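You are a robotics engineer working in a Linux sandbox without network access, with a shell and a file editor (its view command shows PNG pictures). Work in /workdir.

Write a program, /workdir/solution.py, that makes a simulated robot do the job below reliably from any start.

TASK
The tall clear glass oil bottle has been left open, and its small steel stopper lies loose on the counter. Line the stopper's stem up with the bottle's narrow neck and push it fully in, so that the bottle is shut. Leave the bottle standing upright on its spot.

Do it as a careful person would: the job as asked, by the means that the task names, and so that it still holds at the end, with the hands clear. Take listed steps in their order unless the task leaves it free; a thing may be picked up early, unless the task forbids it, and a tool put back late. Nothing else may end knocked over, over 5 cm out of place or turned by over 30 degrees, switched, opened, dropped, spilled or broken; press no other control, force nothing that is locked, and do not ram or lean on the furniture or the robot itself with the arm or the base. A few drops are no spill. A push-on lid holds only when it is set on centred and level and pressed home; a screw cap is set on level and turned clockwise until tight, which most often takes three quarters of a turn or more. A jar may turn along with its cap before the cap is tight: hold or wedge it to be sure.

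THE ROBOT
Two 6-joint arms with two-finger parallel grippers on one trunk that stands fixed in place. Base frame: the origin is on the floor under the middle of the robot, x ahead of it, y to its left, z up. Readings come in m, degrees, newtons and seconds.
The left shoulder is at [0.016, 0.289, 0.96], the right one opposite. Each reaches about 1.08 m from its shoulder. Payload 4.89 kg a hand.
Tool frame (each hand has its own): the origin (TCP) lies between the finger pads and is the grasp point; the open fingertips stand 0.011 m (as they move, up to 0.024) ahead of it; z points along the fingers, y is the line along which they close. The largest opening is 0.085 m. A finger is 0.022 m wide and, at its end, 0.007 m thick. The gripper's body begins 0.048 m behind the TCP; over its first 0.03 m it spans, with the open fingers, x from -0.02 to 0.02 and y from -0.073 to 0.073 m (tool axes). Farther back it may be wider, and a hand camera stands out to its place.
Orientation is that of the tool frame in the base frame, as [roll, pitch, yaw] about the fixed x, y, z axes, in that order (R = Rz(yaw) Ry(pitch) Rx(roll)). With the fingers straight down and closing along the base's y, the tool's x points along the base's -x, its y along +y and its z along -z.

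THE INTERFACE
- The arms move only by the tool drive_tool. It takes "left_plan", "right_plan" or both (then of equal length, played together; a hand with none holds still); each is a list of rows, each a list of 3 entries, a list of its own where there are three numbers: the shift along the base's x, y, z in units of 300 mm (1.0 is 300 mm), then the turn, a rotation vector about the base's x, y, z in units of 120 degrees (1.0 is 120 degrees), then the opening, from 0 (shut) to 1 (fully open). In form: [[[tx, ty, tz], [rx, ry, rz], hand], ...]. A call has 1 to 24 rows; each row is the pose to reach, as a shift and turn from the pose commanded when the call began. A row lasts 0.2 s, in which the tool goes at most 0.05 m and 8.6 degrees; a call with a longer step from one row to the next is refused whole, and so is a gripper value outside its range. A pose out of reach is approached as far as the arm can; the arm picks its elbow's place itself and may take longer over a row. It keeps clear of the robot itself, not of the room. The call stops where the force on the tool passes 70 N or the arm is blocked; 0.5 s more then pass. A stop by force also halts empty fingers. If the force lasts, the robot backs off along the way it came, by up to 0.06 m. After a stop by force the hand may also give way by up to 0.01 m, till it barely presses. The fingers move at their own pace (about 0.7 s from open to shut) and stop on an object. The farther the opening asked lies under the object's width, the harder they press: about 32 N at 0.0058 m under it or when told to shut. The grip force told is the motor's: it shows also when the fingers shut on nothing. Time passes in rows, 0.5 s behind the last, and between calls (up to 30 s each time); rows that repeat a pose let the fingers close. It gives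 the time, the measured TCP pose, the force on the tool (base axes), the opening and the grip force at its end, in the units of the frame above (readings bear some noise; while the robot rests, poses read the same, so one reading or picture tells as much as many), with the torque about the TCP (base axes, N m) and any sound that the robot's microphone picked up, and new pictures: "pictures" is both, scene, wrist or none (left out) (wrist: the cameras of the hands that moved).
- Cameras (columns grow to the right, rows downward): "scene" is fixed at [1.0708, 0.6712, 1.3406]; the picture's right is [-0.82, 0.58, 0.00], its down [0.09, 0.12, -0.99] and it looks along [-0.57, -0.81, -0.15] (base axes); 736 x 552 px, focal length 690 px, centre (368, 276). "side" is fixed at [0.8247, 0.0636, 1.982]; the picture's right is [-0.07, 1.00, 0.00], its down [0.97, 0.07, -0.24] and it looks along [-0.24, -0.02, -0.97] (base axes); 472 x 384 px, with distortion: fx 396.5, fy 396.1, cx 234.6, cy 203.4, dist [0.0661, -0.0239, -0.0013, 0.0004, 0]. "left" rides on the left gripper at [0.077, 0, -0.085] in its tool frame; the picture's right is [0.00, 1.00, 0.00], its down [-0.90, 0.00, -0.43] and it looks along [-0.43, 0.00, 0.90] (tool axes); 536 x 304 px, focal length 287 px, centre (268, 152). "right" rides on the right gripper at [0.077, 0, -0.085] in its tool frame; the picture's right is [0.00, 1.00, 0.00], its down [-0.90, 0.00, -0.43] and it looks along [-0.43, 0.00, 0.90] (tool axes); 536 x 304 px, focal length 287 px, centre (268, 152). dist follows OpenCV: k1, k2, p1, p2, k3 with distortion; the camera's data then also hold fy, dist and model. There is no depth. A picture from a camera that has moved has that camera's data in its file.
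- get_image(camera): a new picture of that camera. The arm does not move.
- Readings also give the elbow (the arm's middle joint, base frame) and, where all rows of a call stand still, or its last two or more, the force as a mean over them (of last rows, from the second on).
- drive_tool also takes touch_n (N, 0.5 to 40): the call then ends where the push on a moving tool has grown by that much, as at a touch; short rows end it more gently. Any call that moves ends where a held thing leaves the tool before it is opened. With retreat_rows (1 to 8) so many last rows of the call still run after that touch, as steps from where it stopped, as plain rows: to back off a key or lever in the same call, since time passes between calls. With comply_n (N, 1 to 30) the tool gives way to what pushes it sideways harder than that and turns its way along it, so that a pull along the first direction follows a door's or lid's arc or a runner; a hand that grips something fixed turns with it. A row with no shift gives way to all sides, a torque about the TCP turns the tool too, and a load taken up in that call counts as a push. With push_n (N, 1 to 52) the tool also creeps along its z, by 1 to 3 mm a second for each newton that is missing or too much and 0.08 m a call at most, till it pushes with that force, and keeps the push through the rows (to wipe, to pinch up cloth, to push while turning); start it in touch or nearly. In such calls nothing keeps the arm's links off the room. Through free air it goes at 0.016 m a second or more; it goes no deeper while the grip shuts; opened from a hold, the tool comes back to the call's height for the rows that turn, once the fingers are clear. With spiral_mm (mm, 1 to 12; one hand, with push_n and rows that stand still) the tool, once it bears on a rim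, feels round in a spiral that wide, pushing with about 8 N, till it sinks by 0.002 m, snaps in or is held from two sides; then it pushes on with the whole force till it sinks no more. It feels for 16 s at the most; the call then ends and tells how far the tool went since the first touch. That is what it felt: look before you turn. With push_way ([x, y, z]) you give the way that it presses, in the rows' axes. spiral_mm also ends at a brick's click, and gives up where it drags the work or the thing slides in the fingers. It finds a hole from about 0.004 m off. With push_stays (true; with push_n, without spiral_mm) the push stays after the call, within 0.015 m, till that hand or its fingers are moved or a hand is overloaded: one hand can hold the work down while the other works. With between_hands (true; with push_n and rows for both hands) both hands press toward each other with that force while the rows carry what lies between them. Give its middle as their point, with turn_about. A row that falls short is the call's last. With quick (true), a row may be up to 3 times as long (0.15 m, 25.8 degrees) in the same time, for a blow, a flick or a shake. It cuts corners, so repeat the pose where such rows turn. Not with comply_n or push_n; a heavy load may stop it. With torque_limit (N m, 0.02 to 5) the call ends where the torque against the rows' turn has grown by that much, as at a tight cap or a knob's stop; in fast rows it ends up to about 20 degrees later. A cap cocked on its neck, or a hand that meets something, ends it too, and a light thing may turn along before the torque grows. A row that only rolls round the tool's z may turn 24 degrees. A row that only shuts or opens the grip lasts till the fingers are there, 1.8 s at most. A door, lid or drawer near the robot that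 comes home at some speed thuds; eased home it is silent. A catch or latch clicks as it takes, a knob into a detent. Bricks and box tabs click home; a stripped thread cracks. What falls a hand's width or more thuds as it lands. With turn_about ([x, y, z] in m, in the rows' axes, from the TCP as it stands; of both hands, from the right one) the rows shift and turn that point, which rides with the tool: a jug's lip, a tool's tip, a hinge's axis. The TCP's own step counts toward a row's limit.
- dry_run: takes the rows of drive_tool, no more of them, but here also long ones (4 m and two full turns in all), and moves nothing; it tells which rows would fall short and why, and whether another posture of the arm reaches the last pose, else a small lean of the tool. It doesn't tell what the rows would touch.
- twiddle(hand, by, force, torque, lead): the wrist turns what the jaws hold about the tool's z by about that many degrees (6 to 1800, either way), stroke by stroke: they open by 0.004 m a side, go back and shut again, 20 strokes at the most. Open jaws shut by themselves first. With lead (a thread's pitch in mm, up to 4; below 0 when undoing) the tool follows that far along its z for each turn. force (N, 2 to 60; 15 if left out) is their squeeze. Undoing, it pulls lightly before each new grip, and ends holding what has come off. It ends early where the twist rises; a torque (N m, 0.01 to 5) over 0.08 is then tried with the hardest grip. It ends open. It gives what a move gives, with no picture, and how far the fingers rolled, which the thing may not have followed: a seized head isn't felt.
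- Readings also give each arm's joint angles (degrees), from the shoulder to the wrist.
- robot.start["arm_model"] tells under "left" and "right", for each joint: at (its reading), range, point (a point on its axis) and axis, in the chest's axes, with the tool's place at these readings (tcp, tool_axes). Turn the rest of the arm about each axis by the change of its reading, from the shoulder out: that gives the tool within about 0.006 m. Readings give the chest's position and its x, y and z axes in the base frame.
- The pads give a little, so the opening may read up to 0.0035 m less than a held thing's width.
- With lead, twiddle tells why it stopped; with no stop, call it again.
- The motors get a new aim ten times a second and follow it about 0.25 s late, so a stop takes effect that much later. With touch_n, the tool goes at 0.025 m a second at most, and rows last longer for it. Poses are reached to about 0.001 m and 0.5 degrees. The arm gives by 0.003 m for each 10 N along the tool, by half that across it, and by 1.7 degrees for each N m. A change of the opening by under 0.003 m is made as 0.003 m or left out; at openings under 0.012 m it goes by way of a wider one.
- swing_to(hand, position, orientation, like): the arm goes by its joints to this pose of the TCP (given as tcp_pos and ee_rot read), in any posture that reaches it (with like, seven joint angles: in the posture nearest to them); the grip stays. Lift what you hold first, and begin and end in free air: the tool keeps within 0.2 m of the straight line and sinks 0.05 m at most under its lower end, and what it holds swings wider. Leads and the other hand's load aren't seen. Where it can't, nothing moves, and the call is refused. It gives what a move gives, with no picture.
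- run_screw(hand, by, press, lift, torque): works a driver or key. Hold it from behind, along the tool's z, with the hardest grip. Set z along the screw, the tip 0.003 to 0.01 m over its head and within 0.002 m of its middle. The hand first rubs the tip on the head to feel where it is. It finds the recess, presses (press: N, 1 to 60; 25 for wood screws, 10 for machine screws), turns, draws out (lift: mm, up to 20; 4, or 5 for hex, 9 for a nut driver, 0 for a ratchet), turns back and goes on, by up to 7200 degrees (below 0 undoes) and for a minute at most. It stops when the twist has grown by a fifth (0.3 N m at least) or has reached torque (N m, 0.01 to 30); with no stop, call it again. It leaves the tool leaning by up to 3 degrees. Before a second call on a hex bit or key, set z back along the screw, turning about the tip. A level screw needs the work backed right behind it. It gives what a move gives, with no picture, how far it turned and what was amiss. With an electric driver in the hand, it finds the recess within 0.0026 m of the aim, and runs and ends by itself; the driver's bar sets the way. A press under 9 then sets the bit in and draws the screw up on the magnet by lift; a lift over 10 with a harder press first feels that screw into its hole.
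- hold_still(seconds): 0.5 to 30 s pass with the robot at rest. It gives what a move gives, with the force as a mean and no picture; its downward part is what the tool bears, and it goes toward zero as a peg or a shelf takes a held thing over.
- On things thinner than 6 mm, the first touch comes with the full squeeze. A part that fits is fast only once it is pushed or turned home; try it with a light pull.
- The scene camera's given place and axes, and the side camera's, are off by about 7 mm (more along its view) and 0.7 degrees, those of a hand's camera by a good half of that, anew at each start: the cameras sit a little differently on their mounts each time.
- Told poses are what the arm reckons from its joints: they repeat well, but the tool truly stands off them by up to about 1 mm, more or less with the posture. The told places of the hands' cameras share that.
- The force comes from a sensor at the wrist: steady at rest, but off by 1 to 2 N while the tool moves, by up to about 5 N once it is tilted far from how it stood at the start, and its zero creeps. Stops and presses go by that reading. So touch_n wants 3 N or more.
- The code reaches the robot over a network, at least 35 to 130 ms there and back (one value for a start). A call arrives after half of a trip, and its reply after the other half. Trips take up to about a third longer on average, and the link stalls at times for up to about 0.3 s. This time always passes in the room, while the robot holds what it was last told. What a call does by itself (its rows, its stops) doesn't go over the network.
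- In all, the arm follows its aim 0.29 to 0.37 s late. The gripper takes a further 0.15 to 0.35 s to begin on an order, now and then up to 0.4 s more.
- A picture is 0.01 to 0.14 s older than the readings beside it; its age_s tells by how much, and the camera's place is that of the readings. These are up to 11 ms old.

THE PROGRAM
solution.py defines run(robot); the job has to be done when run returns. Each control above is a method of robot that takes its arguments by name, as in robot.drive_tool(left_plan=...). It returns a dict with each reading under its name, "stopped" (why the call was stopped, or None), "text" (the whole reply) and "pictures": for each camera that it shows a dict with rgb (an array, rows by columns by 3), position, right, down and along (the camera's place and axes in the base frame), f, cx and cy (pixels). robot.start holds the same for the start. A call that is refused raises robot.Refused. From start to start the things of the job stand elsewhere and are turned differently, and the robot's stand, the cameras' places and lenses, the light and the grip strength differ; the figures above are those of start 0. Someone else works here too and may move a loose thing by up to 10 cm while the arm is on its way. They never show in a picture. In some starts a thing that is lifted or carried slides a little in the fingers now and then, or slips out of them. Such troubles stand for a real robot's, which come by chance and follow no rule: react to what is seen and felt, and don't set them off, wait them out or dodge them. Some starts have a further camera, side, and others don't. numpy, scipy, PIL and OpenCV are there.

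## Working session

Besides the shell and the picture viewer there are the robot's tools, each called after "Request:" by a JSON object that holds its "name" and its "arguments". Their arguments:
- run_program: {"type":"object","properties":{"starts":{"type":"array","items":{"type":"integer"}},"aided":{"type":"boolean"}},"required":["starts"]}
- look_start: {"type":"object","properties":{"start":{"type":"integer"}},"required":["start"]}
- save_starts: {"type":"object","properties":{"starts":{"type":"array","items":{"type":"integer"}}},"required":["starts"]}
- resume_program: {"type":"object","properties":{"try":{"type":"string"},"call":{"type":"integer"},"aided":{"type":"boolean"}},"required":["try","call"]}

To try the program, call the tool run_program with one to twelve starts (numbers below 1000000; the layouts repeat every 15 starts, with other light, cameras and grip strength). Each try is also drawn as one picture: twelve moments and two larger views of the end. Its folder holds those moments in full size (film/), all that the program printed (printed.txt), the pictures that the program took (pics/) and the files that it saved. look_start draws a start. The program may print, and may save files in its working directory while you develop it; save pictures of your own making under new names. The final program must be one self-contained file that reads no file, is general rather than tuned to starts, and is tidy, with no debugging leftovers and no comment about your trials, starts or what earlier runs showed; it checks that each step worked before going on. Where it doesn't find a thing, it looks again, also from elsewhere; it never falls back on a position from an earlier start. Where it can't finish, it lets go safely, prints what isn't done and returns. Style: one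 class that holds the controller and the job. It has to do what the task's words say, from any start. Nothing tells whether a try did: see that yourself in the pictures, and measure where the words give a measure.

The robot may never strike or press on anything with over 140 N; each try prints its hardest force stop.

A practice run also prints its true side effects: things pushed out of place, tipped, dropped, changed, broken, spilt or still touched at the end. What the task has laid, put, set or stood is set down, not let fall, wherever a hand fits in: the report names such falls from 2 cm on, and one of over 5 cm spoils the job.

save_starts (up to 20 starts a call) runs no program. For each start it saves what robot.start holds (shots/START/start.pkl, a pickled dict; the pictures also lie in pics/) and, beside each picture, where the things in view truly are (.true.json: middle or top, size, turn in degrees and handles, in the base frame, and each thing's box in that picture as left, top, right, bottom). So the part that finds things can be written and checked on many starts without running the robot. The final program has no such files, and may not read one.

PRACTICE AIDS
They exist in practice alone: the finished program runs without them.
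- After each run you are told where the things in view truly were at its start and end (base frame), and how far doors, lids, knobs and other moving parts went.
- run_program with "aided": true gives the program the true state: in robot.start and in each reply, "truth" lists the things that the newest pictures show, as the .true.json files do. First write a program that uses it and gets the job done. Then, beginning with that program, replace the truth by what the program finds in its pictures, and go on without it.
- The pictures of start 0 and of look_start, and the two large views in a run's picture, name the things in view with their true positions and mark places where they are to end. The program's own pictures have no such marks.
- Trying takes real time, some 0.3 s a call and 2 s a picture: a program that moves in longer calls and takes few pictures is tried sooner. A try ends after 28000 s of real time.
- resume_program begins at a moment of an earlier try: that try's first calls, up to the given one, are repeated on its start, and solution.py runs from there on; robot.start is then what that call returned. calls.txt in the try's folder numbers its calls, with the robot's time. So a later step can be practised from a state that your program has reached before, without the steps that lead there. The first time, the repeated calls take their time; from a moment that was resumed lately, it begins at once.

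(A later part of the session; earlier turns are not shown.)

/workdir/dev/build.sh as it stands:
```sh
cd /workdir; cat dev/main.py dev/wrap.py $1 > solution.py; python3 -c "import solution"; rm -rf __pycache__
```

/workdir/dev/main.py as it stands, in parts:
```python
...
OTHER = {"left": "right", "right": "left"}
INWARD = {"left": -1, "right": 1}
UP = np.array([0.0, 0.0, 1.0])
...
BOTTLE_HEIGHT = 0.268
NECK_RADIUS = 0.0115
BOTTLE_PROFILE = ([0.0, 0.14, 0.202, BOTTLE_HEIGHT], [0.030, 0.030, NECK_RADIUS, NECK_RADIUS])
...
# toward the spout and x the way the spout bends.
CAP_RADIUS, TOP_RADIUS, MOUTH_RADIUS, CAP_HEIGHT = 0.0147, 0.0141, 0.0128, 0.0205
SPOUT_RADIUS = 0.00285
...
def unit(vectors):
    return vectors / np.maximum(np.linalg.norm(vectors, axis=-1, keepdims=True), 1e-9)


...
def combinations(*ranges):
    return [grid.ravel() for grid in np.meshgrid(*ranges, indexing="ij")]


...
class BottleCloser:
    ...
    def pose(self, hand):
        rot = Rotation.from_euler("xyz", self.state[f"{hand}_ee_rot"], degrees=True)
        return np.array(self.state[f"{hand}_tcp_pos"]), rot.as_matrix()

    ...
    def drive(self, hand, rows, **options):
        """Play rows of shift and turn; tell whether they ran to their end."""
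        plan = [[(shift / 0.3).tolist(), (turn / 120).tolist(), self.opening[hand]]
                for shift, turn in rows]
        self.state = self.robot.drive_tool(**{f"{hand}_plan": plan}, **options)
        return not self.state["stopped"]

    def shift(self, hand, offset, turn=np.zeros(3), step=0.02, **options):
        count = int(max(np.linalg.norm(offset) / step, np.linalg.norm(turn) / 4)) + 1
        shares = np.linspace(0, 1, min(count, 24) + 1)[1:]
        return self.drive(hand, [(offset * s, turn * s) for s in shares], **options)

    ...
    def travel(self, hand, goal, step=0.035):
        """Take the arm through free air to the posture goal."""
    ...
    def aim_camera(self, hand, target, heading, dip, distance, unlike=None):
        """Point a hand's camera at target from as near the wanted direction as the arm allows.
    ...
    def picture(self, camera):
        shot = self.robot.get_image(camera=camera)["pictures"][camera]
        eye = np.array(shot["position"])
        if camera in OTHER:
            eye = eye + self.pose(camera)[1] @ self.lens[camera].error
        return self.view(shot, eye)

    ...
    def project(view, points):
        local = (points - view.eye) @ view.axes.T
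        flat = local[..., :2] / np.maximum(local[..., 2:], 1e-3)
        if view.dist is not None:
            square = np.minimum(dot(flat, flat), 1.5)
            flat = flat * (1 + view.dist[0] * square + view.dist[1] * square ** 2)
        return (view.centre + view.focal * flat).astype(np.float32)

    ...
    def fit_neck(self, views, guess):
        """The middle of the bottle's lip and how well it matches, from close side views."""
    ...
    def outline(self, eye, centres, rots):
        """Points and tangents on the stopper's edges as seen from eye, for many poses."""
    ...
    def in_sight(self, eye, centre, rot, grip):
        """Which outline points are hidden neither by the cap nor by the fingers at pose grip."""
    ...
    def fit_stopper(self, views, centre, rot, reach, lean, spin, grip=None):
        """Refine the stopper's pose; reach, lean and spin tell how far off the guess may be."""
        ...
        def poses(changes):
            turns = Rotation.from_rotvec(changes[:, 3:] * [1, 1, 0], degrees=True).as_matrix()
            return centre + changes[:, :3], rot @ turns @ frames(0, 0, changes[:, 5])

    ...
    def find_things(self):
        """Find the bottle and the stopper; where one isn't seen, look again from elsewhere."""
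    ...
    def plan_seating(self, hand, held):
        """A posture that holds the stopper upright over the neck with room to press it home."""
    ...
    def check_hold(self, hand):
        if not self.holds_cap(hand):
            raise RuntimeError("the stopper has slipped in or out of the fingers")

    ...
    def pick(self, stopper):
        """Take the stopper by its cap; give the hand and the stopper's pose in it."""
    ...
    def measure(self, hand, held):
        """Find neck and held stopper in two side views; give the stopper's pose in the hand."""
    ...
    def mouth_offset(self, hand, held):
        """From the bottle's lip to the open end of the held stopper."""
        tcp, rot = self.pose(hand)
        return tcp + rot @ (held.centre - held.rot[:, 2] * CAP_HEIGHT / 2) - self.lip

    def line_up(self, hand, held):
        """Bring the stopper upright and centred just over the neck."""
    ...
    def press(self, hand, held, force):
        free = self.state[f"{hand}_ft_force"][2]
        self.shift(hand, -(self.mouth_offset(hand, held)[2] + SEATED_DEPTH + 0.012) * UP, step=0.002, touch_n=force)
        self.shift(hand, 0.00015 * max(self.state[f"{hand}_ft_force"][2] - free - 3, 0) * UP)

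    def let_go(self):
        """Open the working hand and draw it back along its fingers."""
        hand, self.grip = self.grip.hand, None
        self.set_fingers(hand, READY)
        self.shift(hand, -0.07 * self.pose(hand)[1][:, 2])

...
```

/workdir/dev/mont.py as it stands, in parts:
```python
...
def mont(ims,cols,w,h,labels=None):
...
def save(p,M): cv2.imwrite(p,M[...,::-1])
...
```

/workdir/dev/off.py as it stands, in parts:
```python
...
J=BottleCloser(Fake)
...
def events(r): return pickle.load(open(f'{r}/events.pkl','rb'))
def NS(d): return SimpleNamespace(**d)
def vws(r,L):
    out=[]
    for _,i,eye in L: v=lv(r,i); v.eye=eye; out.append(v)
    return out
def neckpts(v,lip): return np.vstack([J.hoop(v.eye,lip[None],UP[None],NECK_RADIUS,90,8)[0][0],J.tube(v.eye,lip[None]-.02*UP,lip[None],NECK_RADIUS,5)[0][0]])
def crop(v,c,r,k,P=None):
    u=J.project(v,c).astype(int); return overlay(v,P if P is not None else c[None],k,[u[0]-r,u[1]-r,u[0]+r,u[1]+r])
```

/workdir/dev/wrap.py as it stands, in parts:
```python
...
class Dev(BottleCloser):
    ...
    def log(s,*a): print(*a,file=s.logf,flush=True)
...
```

View /workdir/dev/z.png

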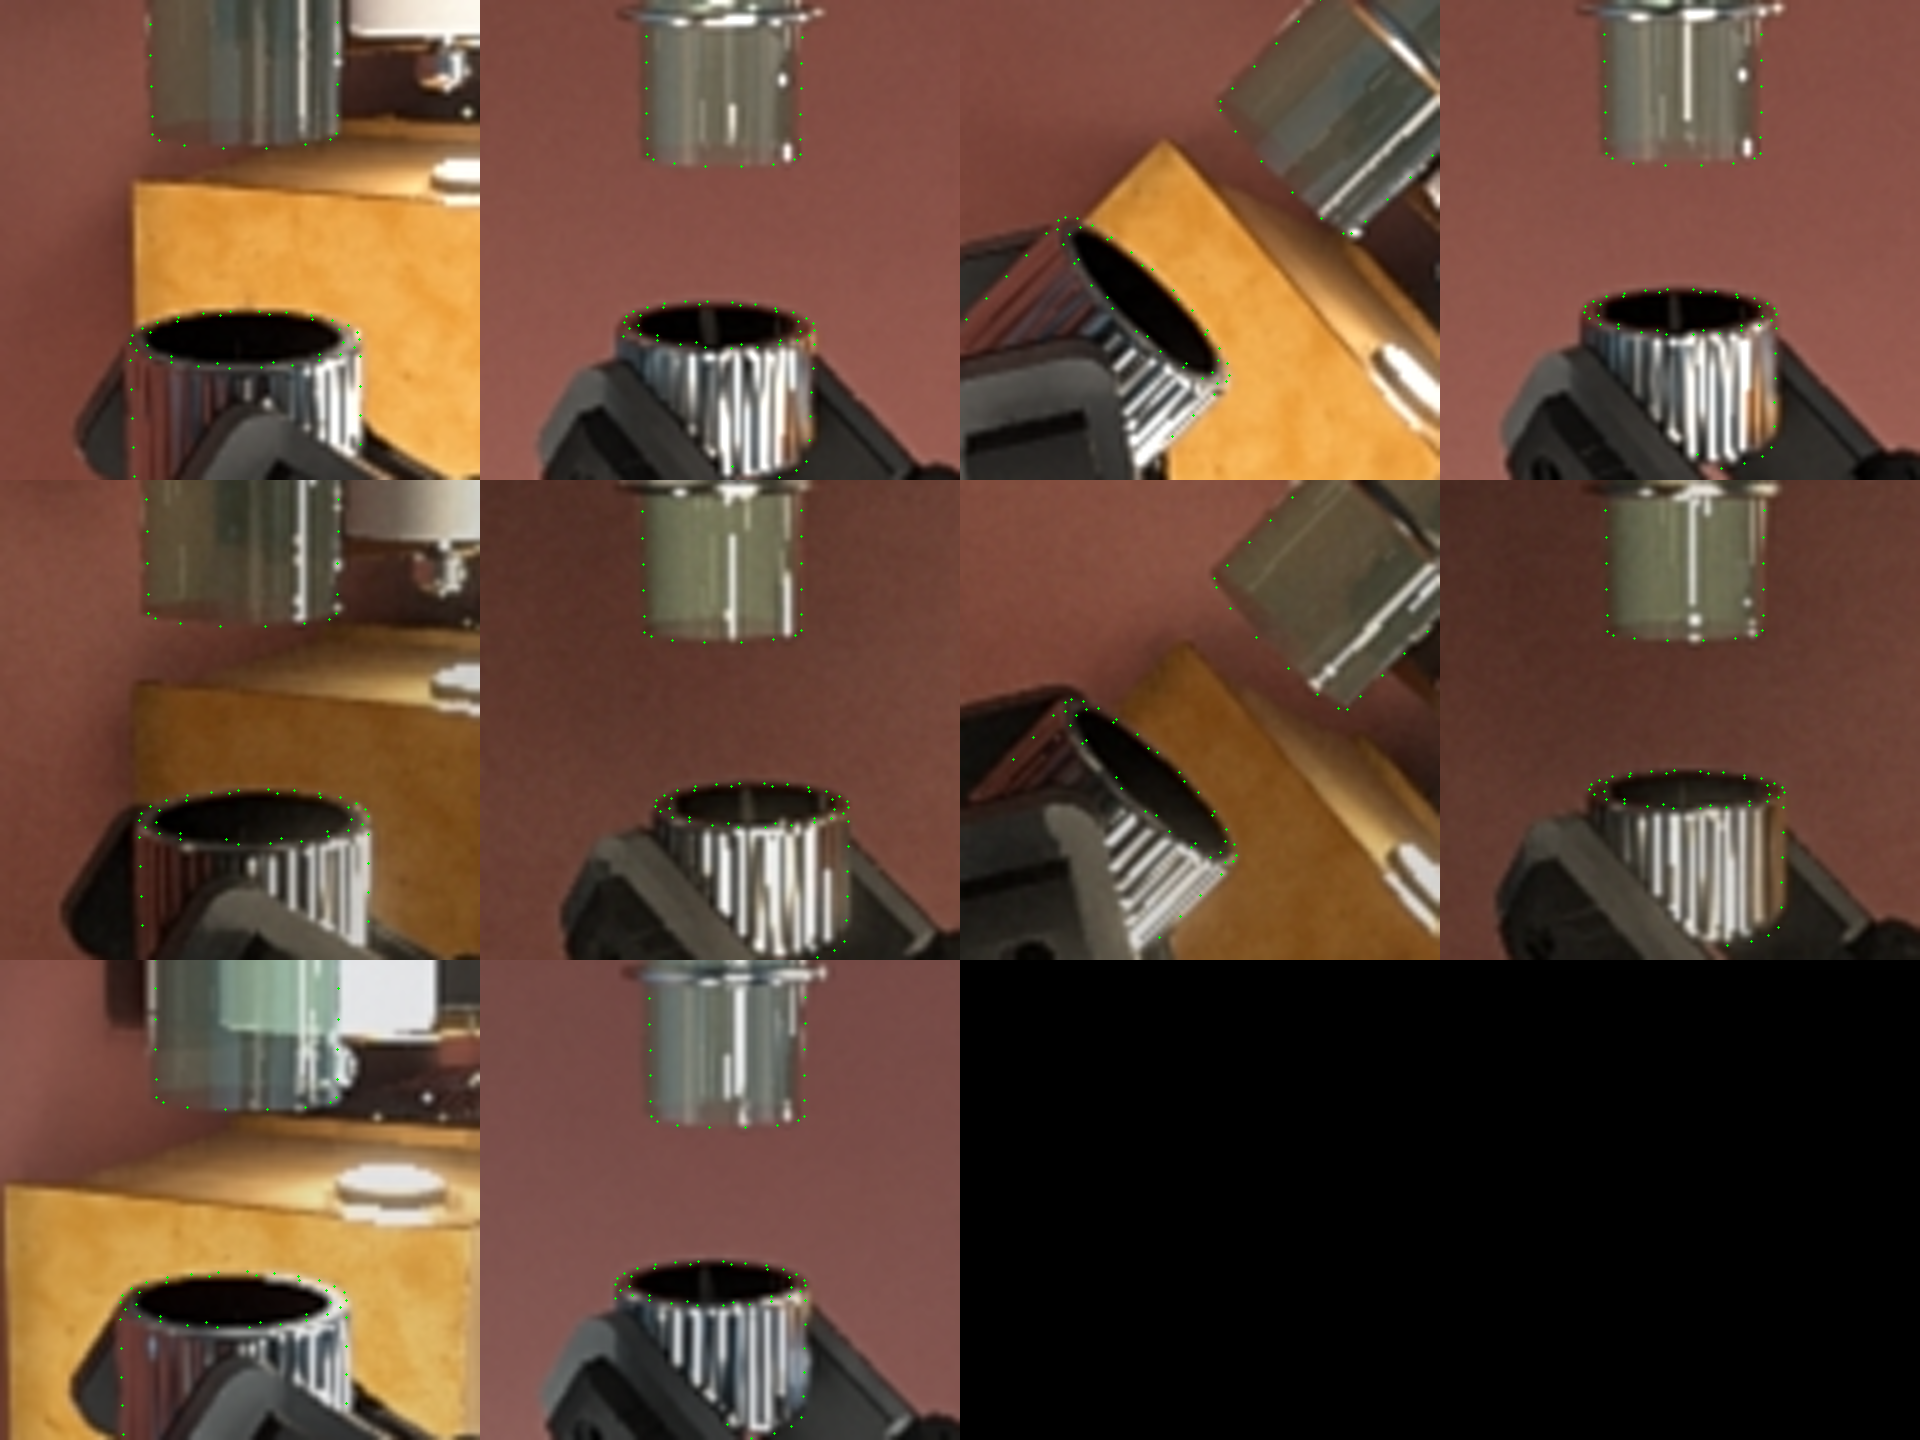

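```bash
cd /workdir; cat > dev/z.py <<'E'
from off import *
import main
import matplotlib; matplotlib.use('Agg')
E
python3 dev/z.py 2>&1 | tail -1; cat > dev/z.py <<'E'
from off import *
import main
# radial profiles across the neck and the mouth, in mm at the fitted distance
rows=[]; W=[]
for r in sorted(glob.glob('runs/013*')):
    E=events(r)
    for i,(name,a,res) in enumerate(E):
        if name=='fit_neck':
            vs=vws(r,a[0]); lip=res[0]; s=NS(E[i+1][2])
            for v in vs:
                u=np.arange(-.018,.018,.00005); side=unit(np.cross(UP,lip-v.eye))
                def strip(c,zs): return cv2.remap(v.rgb,J.project(v,c+zs[:,None,None]*UP+u[None,:,None]*side),None,cv2.INTER_CUBIC)
                n=strip(lip,np.linspace(-.003,-.015,30)); m=strip(s.centre-s.rot[:,2]*CAP_HEIGHT/2,np.linspace(.005,-.005,50))
                rows.append(np.vstack([m,n]))
ims=[]
for im in rows[:16]:
    im=np.ascontiguousarray(im)
    for x in(-15,-12.5,12.5,15): im[:50:3,int((x+18)*20)]=(0,255,0)
    for x in(-12,12): im[50::3,int((x+18)*20)]=(0,255,255)
    ims.append(im)
save('dev/z.png',mont(ims,2,936,106))
E
python3 dev/z.py
```

```text
ModuleNotFoundError: No module named 'matplotlib'
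```

View /workdir/dev/z.png

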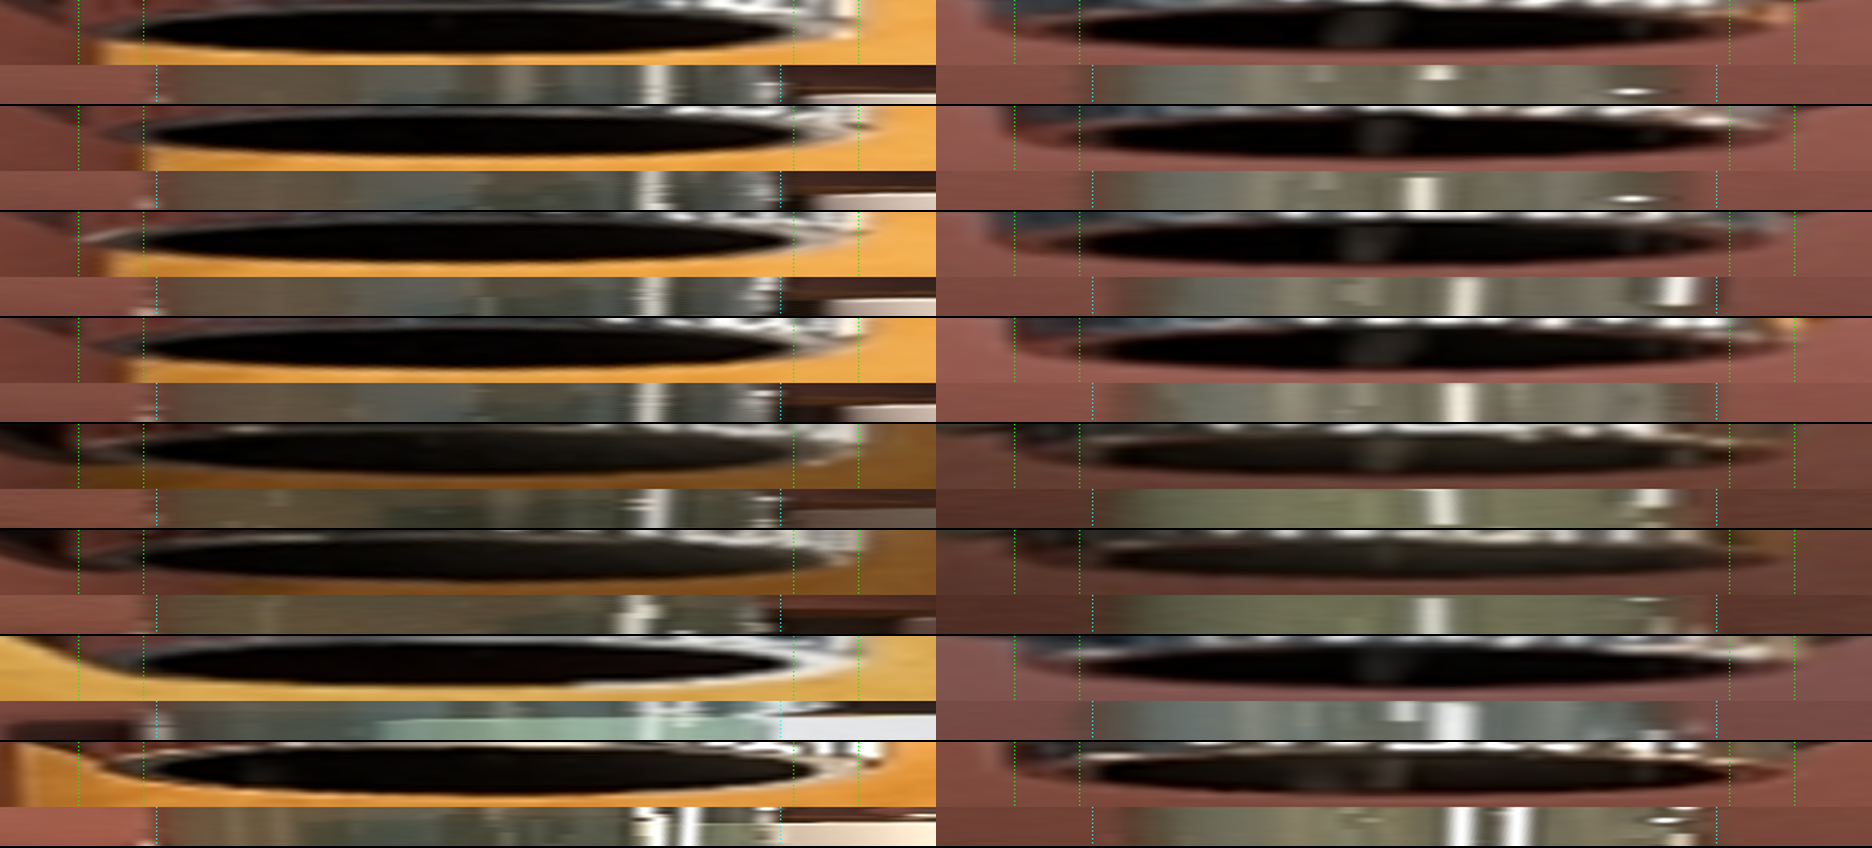

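```bash
cd /workdir; sed -i 's/= 0.0147, 0.0141, 0.0128, 0.0205/= 0.0149, 0.0141, 0.0125, 0.0205/; s/^NECK_RADIUS = 0.0115/NECK_RADIUS = 0.0117/' dev/main.py; cat > dev/e7.py <<'E'
def run(robot):
    s=Dev(robot); r=s.robot
    st=s.find_things(); hand,held=s.pick(st)
    s.travel(hand, s.plan_seating(hand, held), step=0.025)
    held=s.line_up(hand,held)
    def off(): return (s.mouth_offset(hand,held)*1e3).round(1)
    def still():
        s.state=r.hold_still(seconds=0.6); return np.array(s.state[hand+'_ft_force']),np.array(s.state[hand+'_torque'])
    def bottle():
        s.picture(OTHER[hand]); b=s.truth['glass oil bottle']; return b['centre'][:2],b['tilt'],b['yaw'],s.truth['oil bottle stopper']['tilt']
    for d in [(2,0),(0,2),(-2,0),(0,-2),(1,0),(0,1),(-1,0),(0,-1),(0,0)]:
        s.shift(hand,np.array([*d,4])/1e3-s.mouth_offset(hand,held)); a=off(); F0,T0=still(); b=off()
        ok=s.shift(hand,-0.010*UP,step=0.002,touch_n=4); c=off()
        if not ok: s.shift(hand,-0.0015*UP)
        F,T=still(); F-=F0;T-=T0
        tcp=s.pose(hand)[0]; T=T-np.cross(s.lip-tcp,F)
        s.log('EXP',d,a,b,c,'IN' if ok else 'rim',off(),F.round(1),T.round(3),'contact',(np.array([-T[1],T[0]])/max(F[2],.5)*1e3).round(0))
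        s.shift(hand,(0.004-s.mouth_offset(hand,held)[2])*UP)
    s.log('EXP',bottle())
    for d in [(2,0),(0,-2),(-2.5,2),(0,3.5)]:
        s.shift(hand,np.array([*d,2])/1e3-s.mouth_offset(hand,held)); t=s.state['time']
        s.drive(hand,[(np.zeros(3),np.zeros(3))]*10,push_n=8,spiral_mm=4,push_way=[0,0,-1])
        s.log('EXP',d,off(),round(s.state['time']-t,1),s.state['stopped'],s.state.get('heard'),bottle()); s.log(s.state['text'])
        if 'snap' in str(s.state.get('heard')): break
        s.shift(hand,(0.006-s.mouth_offset(hand,held)[2])*UP)
E
sh dev/build.sh dev/e7.py
```

```text
(no output)
```

Request:
{"name": "run_program", "arguments": {"starts": [1,2,13], "aided": true}}

```text
start 1: the program ran to its end; ended at 192 s after 93 calls; force stops 0; side effects: oil bottle/cap is still touched; picture: runs/014_start1/film.png
truly, at the start (base frame, m): glass oil bottle middle [0.95, 0.02, 1.048], turned -42.0 degrees
truly, at the end (base frame, m): glass oil bottle middle [0.95, 0.02, 1.048], turned -42.0 degrees; oil bottle stopper middle [0.948, 0.023, 1.214], turned -97.0 degrees; cooling rack middle [1.155, 0.11, 0.923], turned -90.0 degrees; kitchen scale middle [1.135, -0.23, 0.923], turned -90.0 degrees; kitchen scale tare button middle [1.049, -0.285, 0.933], slid to -0.0 (shut 0.0, open 0.002)
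truly, parts that move: cutlery drawer slides from 0 (shut) to 420 (open) mm: 0 at the start, 0 to 0 on the way, 0 at the end; kitchen scale tare button slides from 0 (shut) to 2 (open) mm: -0 at the start, -0 to -0 on the way, -0 at the end

start 2: the program ran to its end; ended at 193 s after 92 calls; force stops 0; side effects: oil bottle/cap is still touched; picture: runs/014_start2/film.png
truly, at the start (base frame, m): glass oil bottle middle [0.877, 0.16, 1.048], turned 86.0 degrees
truly, at the end (base frame, m): glass oil bottle middle [0.877, 0.16, 1.048], turned 86.0 degrees; oil bottle stopper middle [0.876, 0.166, 1.215], turned -94.0 degrees; cooling rack middle [1.105, 0.11, 0.923], turned -90.0 degrees
truly, parts that move: kitchen scale tare button slides from 0 (shut) to 2 (open) mm: -0 at the start, -0 to -0 on the way, -0 at the end; cutlery drawer slides from 0 (shut) to 420 (open) mm: 0 at the start, 0 to 0 on the way, 0 at the end; linen drawer slides from 0 (shut) to 420 (open) mm: 0 at the start, 0 to 0 on the way, 0 at the end

start 13: the program ran to its end; ended at 125 s after 85 calls; force stops 0; side effects: oil bottle/cap is still touched; picture: runs/014_start13/film.png
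truly, at the start (base frame, m): glass oil bottle middle [0.938, 0.022, 1.048], turned 90.0 degrees
truly, at the end (base frame, m): glass oil bottle middle [0.938, 0.022, 1.048], turned 90.0 degrees; oil bottle stopper middle [0.939, 0.023, 1.197], turned -139.0 degrees; cooling rack middle [1.155, 0.11, 0.923], turned -90.0 degrees; kitchen scale middle [1.135, -0.23, 0.923], turned -90.0 degrees; kitchen scale tare button middle [1.049, -0.285, 0.933], slid to -0.0 (shut 0.0, open 0.002)
truly, parts that move: cutlery drawer slides from 0 (shut) to 420 (open) mm: 0 at the start, 0 to 0 on the way, 0 at the end; kitchen scale tare button slides from 0 (shut) to 2 (open) mm: -0 at the start, -0 to -0 on the way, -0 at the end
```

```bash
cd /workdir; grep -h EXP runs/014_start*/log.txt | cut -c1-330; grep -A6 EXP runs/014_start1/log.txt | tail -8 | cut -c1-400
```

```text
EXP (2, 0) [1.3 0.8 4.3] [1.3 0.7 4.2] [ 1.1  0.5 -5.7] IN [ 1.1  0.5 -5.7] [ 0.7 -0.2  0.2] [ 0.044  0.072 -0.051] contact [-144.   87.]
EXP (0, 2) [0.1 2.3 4.7] [0.1 2.3 4.7] [-0.3  2.2  0.8] rim [-0.1  2.2  0.7] [0.1 0.4 4.1] [-0.092 -0.01  -0.052] contact [  2. -23.]
EXP (-2, 0) [-1.7 -0.3  4.7] [-1.7 -0.3  4.6] [-1.7 -0.3  0.8] rim [-1.9 -0.2  0.8] [ 0.  -0.3  3.6] [ 0.033 -0.047  0.042] contact [13.  9.]
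EXP (0, -2) [-0.4 -2.1  3.5] [-0.5 -2.   3.6] [-0.4 -2.4  0.6] rim [-0.5 -2.3  0.6] [-0.2 -0.2  3. ] [ 0.063 -0.01   0.041] contact [ 3. 21.]
EXP (1, 0) [ 0.8 -0.2  4. ] [ 0.8 -0.3  4. ] [ 0.4 -0.3  0.6] rim [ 1.  -0.1 -1. ] [-0.1 -0.2  0.5] [0.065 0.06  0.031] contact [-119.  130.]
EXP (0, 1) [0.  0.7 4.2] [0.  0.7 4.2] [ 0.2  0.4 -5.6] IN [ 0.2  0.4 -5.7] [-0.6  0.4  0.4] [ 0.024 -0.008  0.03 ] contact [16. 49.]
EXP (-1, 0) [-1.4  0.4  4.2] [-1.5  0.4  4.3] [-1.5  0.3  0.6] rim [-1.7  0.4  0.6] [1.2 0.1 4.2] [-0.013  0.042 -0.053] contact [-10.  -3.]
EXP (0, -1) [ 0.4 -1.2  3.5] [ 0.2 -1.2  3.6] [ 0.1 -1.1  0.8] rim [-0.1 -1.   0.8] [ 0.6 -0.2  3.9] [0.058 0.011 0.01 ] contact [-3. 15.]
EXP (0, 0) [-0.5 -0.3  3.4] [-0.6 -0.3  3.4] [-1.  -0.3  0.8] rim [-0.8 -0.1  0.8] [-0.2 -0.1  4.4] [ 0.04  -0.002 -0.009] contact [1. 9.]
EXP ([0.95, 0.02], 0, -42.0, 0)
EXP (2, 0) [  2.    0.4 -15.5] 19.0 None None ([0.95, 0.02], 0, -42.0, 7)
EXP (0, -2) [ 0.1 -2.9 -0. ] 17.2 None None ([0.95, 0.02], 0, -42.0, 4)
EXP (-2.5, 2) [-3.1  2.5 -0.3] 17.5 None None ([0.95, 0.02], 0, -42.0, 2)
EXP (0, 3.5) [-1.2  3.8 -0.9] 17.5 None None ([0.95, 0.02], 0, -42.0, 3)
EXP (2, 0) [2.2 0.3 4.1] [2.3 0.3 4.3] [ 1.7  0.5 -0.3] rim [ 2.  -0.2 -2. ] [ 0.2 -0.3 -0.2] [0.027 0.055 0.009] contact [-111.   54.]
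EXP (0, 2) [0.  2.4 3.9] [0.  2.2 3.4] [0.  2.2 0.3] rim [0.  2.1 0.2] [ 0.5 -0.1  3.9] [ 0.027 -0.019  0.007] contact [5. 7.]
EXP (-2, 0) [-1.6 -0.1  4.5] [-1.8 -0.2  4.6] [-1.7 -0.1  0.5] rim [-1.8 -0.   0.4] [-0.2 -0.4  3.7] [ 0.076 -0.112  0.052] contact [30. 21.]
EXP (0, -2) [ 0.9 -1.8  3.4] [ 0.8 -1.8  3.6] [ 0.6 -1.7  0.5] rim [ 0.4 -1.5  0.4] [0.2 0.  3.5] [ 0.039 -0.05   0.03 ] contact [14. 11.]
EXP (1, 0) [1.3 0.4 4.5] [1.4 0.4 4.4] [ 1.4  0.3 -5.1] IN [ 1.4  0.3 -5.2] [0.  0.3 0.5] [ 0.015  0.04  -0.01 ] contact [-80.  30.]
EXP (0, 1) [0.8 1.3 3.7] [0.8 1.3 3.8] [ 0.6  1.2 -0.1] rim [ 0.5  1.1 -1.9] [-0.3 -0.3  0. ] [-0.032 -0.038  0.022] contact [ 76. -64.]
EXP (-1, 0) [-1.6  0.8  4.3] [-1.6  0.8  4.2] [-1.2  0.1  0.7] rim [-1.2  0.2  0.6] [ 0.6 -0.4  4.5] [0.1   0.051 0.009] contact [-11.  22.]
EXP (0, -1) [ 0.2 -0.6  4.1] [ 0.2 -0.6  4.1] [ 0.1 -0.7  0.2] rim [-0.4 -0.4  0.2] [0.3 0.2 4.3] [ 0.02  -0.063  0.019] contact [15.  5.]
EXP (0, 0) [-0.  -0.8  4.2] [-0.  -0.8  4.3] [-0.6 -0.2  0.3] rim [-0.6 -0.1  0.2] [ 0.4 -0.2  4.1] [0.052 0.011 0.019] contact [-3. 13.]
EXP ([0.938, 0.022], 0, 90.0, 2)
EXP (2, 0) [  1.2   0.4 -16.4] 2.7 stopped in row 10 (left hand): it sank and bears again, or is held from two sides; the commanded pose is now the measured one snap ([0.938, 0.022], 0, 90.0, 1)
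EXP (2, 0) [ 1.5 -0.   3.8] [ 1.5 -0.1  3.8] [ 1.1  0.1 -0.4] rim [ 0.7  0.1 -0.4] [ 0.6 -0.1  4.7] [ 0.016  0.11  -0.013] contact [-23.   3.]
EXP (0, 2) [0.6 2.4 4.2] [0.6 2.1 3.7] [ 0.2  2.1 -0.5] rim [-0.2  2.  -0.6] [ 0.6 -0.1  4.9] [0.037 0.105 0.006] contact [-21.   8.]
EXP (-2, 0) [-1.7 -0.2  4.4] [-1.7 -0.1  4.6] [-2.  -0.2 -0.4] rim [-2.  -0.3 -0.5] [0.5 0.2 3.9] [-0.016 -0.046  0.006] contact [12. -4.]
EXP (0, -2) [ 0.3 -2.   4.3] [ 0.3 -1.8  4.2] [ 0.1 -1.8 -5.9] IN [ 0.1 -1.8 -6. ] [ 0.5 -0.2  0.1] [ 0.024  0.039 -0.02 ] contact [-79.  48.]
EXP (1, 0) [ 1.4 -0.5  4.2] [ 1.4 -0.6  4.1] [ 1.2 -0.5 -0.5] rim [ 0.7 -0.5 -0.6] [ 0.8 -0.4  4.8] [ 0.061  0.135 -0.011] contact [-28.  13.]
EXP (0, 1) [0.5 1.3 4.4] [0.5 1.2 4.5] [-0.   1.2 -0.6] rim [ 0.1  0.8 -0.7] [-0.3  0.7  3.9] [-0.063 -0.003  0.008] contact [  1. -16.]
EXP (-1, 0) [-0.5  0.1  4.5] [-0.5  0.1  4.6] [-0.8  0.2 -0.5] rim [-1.   0.1 -0.6] [0.6 0.2 4.3] [-0.042  0.045 -0.035] contact [-11. -10.]
EXP (0, -1) [ 0.4 -0.9  4.4] [ 0.4 -0.9  4.3] [ 0.3 -1.1 -5.6] IN [ 0.3 -1.1 -5.6] [ 0.1 -0.1  0.4] [0.033 0.044 0.   ] contact [-88.  67.]
EXP (0, 0) [-0.5 -0.5  3.7] [-0.5 -0.5  3.8] [-0.7 -0.4 -0.7] rim [-0.8 -0.4 -0.8] [ 0.5 -0.1  4.3] [-0.047  0.012  0.018] contact [ -3. -11.]
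EXP ([0.877, 0.16], 0, 86.0, 1)
EXP (2, 0) [ 0.8 -0.1 -0.6] 17.6 None None ([0.876, 0.16], 0, 86.0, 1)
EXP (0, -2) [ -1.2  -1.6 -16.1] 18.8 None None ([0.877, 0.16], 0, 86.0, 1)
EXP (-2.5, 2) [-3.7  2.1 -0.9] 17.6 None None ([0.876, 0.16], 0, 86.0, 1)
EXP (0, 3.5) [-1.9  3.8 -0.5] 17.6 None None ([0.876, 0.16], 0, 86.0, 1)
--
EXP (0, 3.5) [-1.2  3.8 -0.9] 17.5 None None ([0.95, 0.02], 0, -42.0, 3)
time: 191.4
left_tcp_pos: [0.9449, 0.0262, 1.2034]
left_ee_rot: [179.8, -56.8, -45.0]
left_ft_force: [0.5, 1.4, 9.8]
left_mean force: [0.42, 1.56, 8.52]
left_torque: [-0.19, 0.04, -0.12]
```

```bash
cd /workdir; cat > dev/z.py <<'E'
from off import *
for r in sorted(glob.glob('runs/014*')):
    E=events(r); print(r)
    for i,(name,a,res) in enumerate(E):
        if name=='fit_neck':
            vs=vws(r,a[0]); lip=res[0]; s=NS(E[i+1][2]); m=s.centre-s.rot[:,2]*CAP_HEIGHT/2
            b=np.array(vs[0].truth['glass oil bottle']['centre'])+[0,0,.134]; t=vs[0].truth['oil bottle stopper']; c=np.array(t['centre'])-.0315*UP
            print(' vision',(m-lip)*1e3,'truth',(c-b)*1e3,t['tilt'],'tilt est',np.degrees(s.rot[:2,2]),'err',(m-lip-c+b)*1e3)
            tcp0=vs[0].poses['left'][0]
            for v in vs:
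                side=unit(np.cross(UP,lip-v.eye))
                l1,_=J.fit_neck([v],lip); s1=J.fit_stopper([v],s.centre,s.rot,.001,2,10,v.poses['left'])
                def lat(p): q=p-v.eye; return (q@side)/np.linalg.norm(q[:2])*np.linalg.norm((lip-v.eye)[:2])*1e3
                print('   view',v.axes[2],'dist',np.linalg.norm(lip-v.eye).round(3),'neck',lat(l1).round(2),'cap',(lat(s1.centre-s1.rot[:,2]*CAP_HEIGHT/2)-lat(m)).round(2),'side',side)
E
python3 dev/z.py
```

```text
runs/014_start1
 vision [-0.86  0.56 29.12] truth [-1.   0.  28.5] 0 tilt est [-2.12 -1.1 ] err [0.14 0.56 0.62]
   view [0.41 0.89 0.21] dist 0.18 neck 0.03 cap 0.26 side [-0.91  0.41  0.  ]
   view [0.97 0.09 0.21] dist 0.216 neck 0.26 cap -0.6 side [-0.1   0.99  0.  ]
runs/014_start13
 vision [ 0.77  0.87 25.65] truth [ 0.   2.  26.5] 1 tilt est [-3.06 -1.04] err [ 0.77 -1.13 -0.85]
   view [0.42 0.89 0.21] dist 0.177 neck -0.01 cap 0.16 side [-0.9   0.43  0.  ]
   view [0.94 0.25 0.21] dist 0.213 neck -0.15 cap -0.46 side [-0.25  0.97  0.  ]
 vision [ 0.93  1.16 25.26] truth [ 1.   1.  25.5] 2 tilt est [-0.5   0.26] err [-0.07  0.16 -0.24]
   view [0.42 0.88 0.21] dist 0.179 neck 0.0 cap 0.14 side [-0.89  0.45  0.  ]
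   view [0.89 0.24 0.38] dist 0.177 neck 0.22 cap -0.15 side [-0.24  0.97  0.  ]
runs/014_start2
 vision [ 0.9  -1.71 26.1 ] truth [ 1.   0.  26.5] 1 tilt est [-1.17 -0.63] err [-0.1  -1.71 -0.4 ]
   view [0.41 0.89 0.21] dist 0.182 neck 0.21 cap 0.24 side [-0.92  0.4   0.  ]
   view [0.98 0.08 0.2 ] dist 0.215 neck -0.12 cap 0.01 side [-0.11  0.99  0.  ]
```

```bash
cd /workdir; cat > dev/z.py <<'E'
from off import *
ims=[]
for r in ['runs/014_start1','runs/014_start2']:
    E=events(r); n=0
    for i,(name,a,res) in enumerate(E):
        if name=='fit_neck' and n<1:
            n+=1; vs=vws(r,a[0]); lip=res[0]; s=NS(E[i+1][2]); grip=E[i+1][1][6]
            for v in vs:
                P=J.outline(v.eye,s.centre[None],s.rot[None])[0][0][J.in_sight(v.eye,s.centre,s.rot,grip)]
                ims.append(crop(v,lip+.006*UP,60,7,np.vstack([P,neckpts(v,lip)]))[:,180:660])
save('dev/z.png',mont(ims[:12],4,480,840))
E
python3 dev/z.py; grep -E "^pic" runs/014_start2/log.txt | cut -c1-170 | tail -8; grep -B3 -A6 fit_neck runs/014_start2/log.txt | cut -c1-200
```

```text
pick ({centre=[ 0.8523 -0.0694  0.9221] rot=z[-0.026 -0.062  0.998] score=0.8276}) -> (left {centre=[-0.0085 -0.      0.0138] rot=z[ 0.827  0.    -0.562]}) [1.4s]
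pic 5 right [ 0.8058 -0.0037  1.1585] [0.414  0.8859 0.2092] [([0.877, 0.16, 1.048], 86.0, 0), ([0.878, 0.16, 1.24], -93.0, 1)]
pic 6 right [0.6662 0.139  1.1522] [0.9755 0.0811 0.2043] [([0.877, 0.16, 1.048], 86.0, 0), ([0.878, 0.16, 1.24], -93.0, 1)]
pic 7 right [0.6662 0.139  1.1521] [0.9754 0.0813 0.2047] [([0.877, 0.16, 1.048], 86.0, 0), ([0.877, 0.162, 1.216], -93.0, 1)]
pic 8 right [0.666  0.1389 1.1522] [0.9754 0.0813 0.2049] [([0.876, 0.16, 1.048], 86.0, 0), ([0.878, 0.162, 1.214], -94.0, 1)]
pic 9 right [0.666  0.139  1.1522] [0.9754 0.0813 0.2049] [([0.877, 0.16, 1.048], 86.0, 0), ([0.876, 0.161, 1.198], -93.0, 1)]
pic 10 right [0.666  0.1389 1.1522] [0.9754 0.0813 0.2049] [([0.876, 0.16, 1.048], 86.0, 0), ([0.873, 0.164, 1.213], -95.0, 1)]
pic 11 right [0.666  0.1389 1.1522] [0.9754 0.0813 0.2049] [([0.876, 0.16, 1.048], 86.0, 0), ([0.875, 0.166, 1.213], -94.0, 1)]
pic 5 right [ 0.8058 -0.0037  1.1585] [0.414  0.8859 0.2092] [([0.877, 0.16, 1.048], 86.0, 0), ([0.878, 0.16, 1.24], -93.0, 1)]
 drive right 11  45.9 [0.768, 0.1511, 1.2037] [179.6, 76.3, -175.6] F [0.3, -3.0, 0.5] w 0.0853  
pic 6 right [0.6662 0.139  1.1522] [0.9755 0.0811 0.2043] [([0.877, 0.16, 1.048], 86.0, 0), ([0.878, 0.16, 1.24], -93.0, 1)]
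fit_neck ((v5 v6) [0.8778 0.1605 1.182 ]) -> ([0.8783 0.162  1.1824] 2.019) [0.2s]
fit_stopper ((v5 v6) [0.8777 0.1606 1.2174] z[0.004 0.003 1.   ] 0.003 5 30 ([0.873  0.1653 1.2322] z[ 0.587 -0.583 -0.562])) -> {centre=[0.879  0.1602 1.2187] rot=z[-0.02  -0.011  1.   ] score=1.758}
measure (left {centre=[-0.0085 -0.      0.0138] rot=z[ 0.827  0.    -0.562]}) -> {centre=[-0.0067 -0.0006  0.0141] rot=z[ 0.823  0.027 -0.568]} [1.4s]
 drive left 3  47.9 [0.8725, 0.1667, 1.2119] [179.5, -55.8, -44.3] F [-0.4, 0.1, -1.4] w 0.0292  
 drive left 1  48.9 [0.8722, 0.1671, 1.2103] [179.5, -55.8, -44.2] F [-0.6, 0.2, -1.4] w 0.0292  
 drive left 1  49.9 [0.8723, 0.1667, 1.2092] [179.5, -55.8, -44.2] F [-0.6, 0.3, -1.4] w 0.0292  
line_up (left {centre=[-0.0085 -0.      0.0138] rot=z[ 0.827  0.    -0.562]}) -> {centre=[-0.0067 -0.0006  0.0141] rot=z[ 0.823  0.027 -0.568]} [1.4s]
```

View /workdir/dev/z.png

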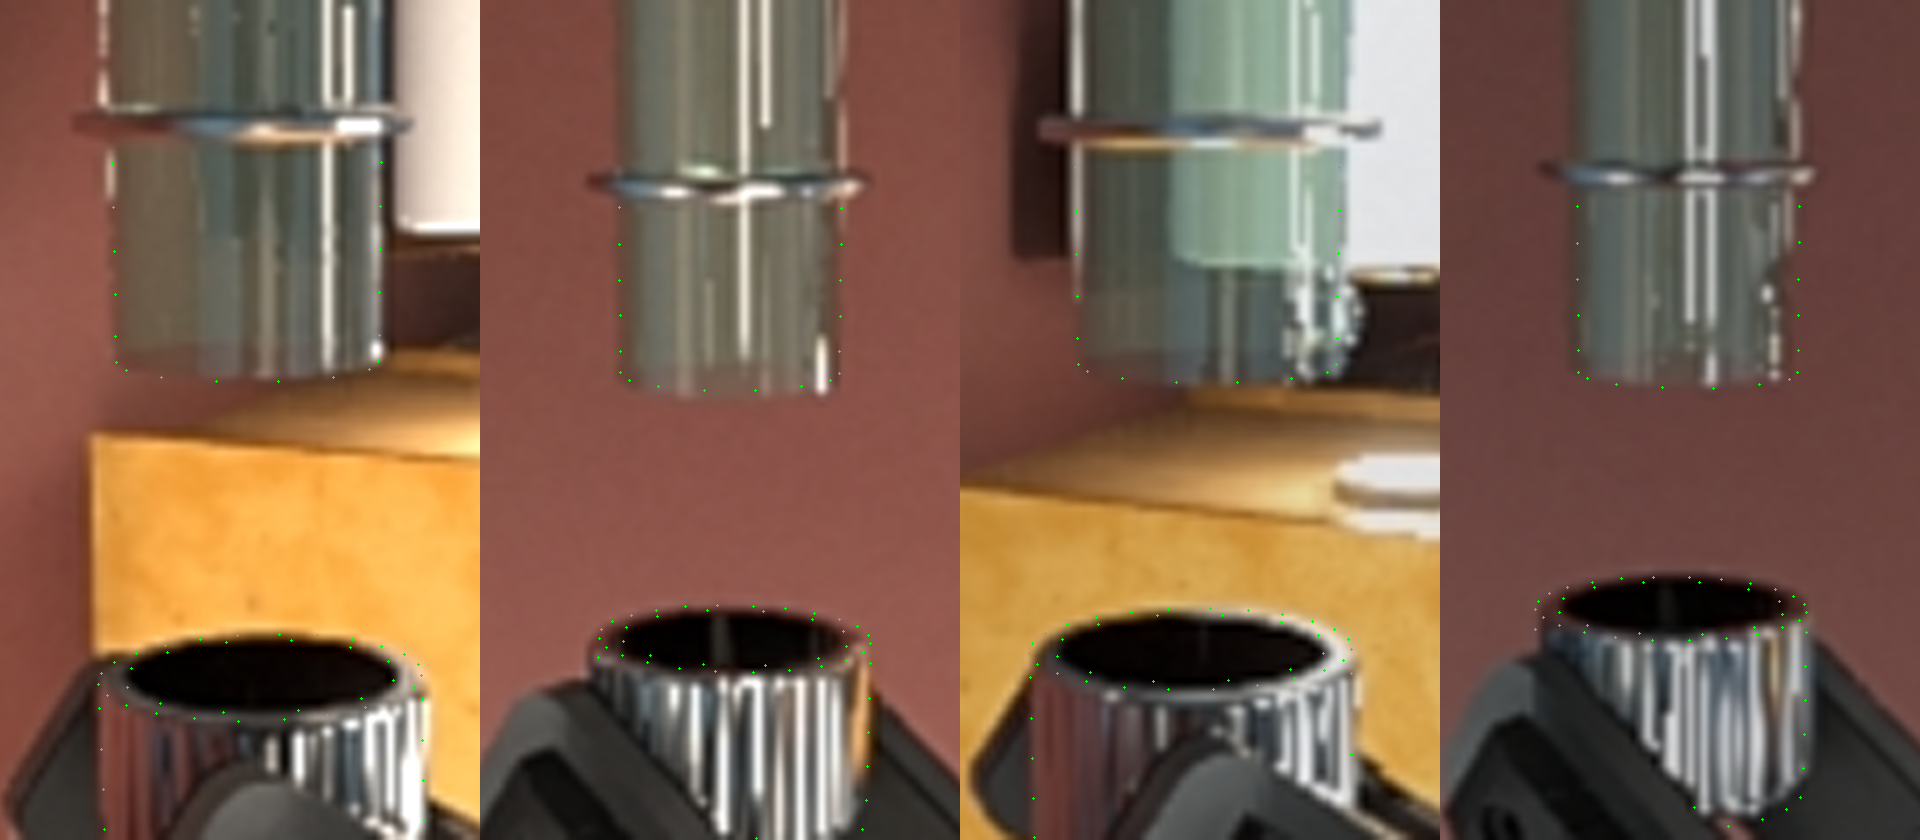

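```bash
cd /workdir; cat > dev/e8.py <<'E'
def run(robot):
    s=Dev(robot); r=s.robot
    try:
        st=s.find_things(); hand,held=s.pick(st)
        s.travel(hand, s.plan_seating(hand, held), step=0.025)
        held=s.measure(hand,held); w=OTHER[hand]; ids=[]
        s.shift(hand,0.018*UP-s.mouth_offset(hand,held))
        for hd,dip,dist in [(5,-12,.14),(25,-12,.14),(45,-12,.14),(65,-12,.14),(80,-12,.14),(65,-22,.14),(15,-22,.14)]:
            ids.append(s.aim_camera(w,s.lip+.009*UP,INWARD[w]*hd,dip,dist).id)
        s.check_hold(hand)
        pts=np.column_stack(combinations(np.arange(-3,3.1,.2),np.arange(-3,3.1,.2),[0]))/1e3
        belief=np.exp(-np.sum(pts**2,1)/2/.0011**2); near=np.exp(-(cdist(pts,pts)/.0008)**4); pokes=[]
        for k in range(14):
            aim=pts[(near@belief).argmax()]
            s.shift(hand,aim+.003*UP-s.mouth_offset(hand,held))
            s.shift(hand,-0.010*UP,step=0.002,touch_n=4); o=s.mouth_offset(hand,held); pokes.append(o)
            s.check_hold(hand)
            if o[2]<-.003: break
            belief*=1-.9*np.exp(-(np.linalg.norm((pts-o)[:,:2],axis=1)/.0008)**4)
        print(len(pokes),(o*1e3).round(1))
        ids.append(s.picture(w).id)
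        pickle.dump((ids,hand,vars(held),s.lip,pokes),open('exp.pkl','wb'))
        if o[2]<-.003:
            s.press(hand,held,20); s.let_go(); s.picture(w); s.aim_camera(w,s.lip,INWARD[w]*55,0,.16)
    except Exception as e: s.log(traceback.format_exc()); print('EXC',repr(e)[:200])
E
sh dev/build.sh dev/e8.py
```

```text
(no output)
```

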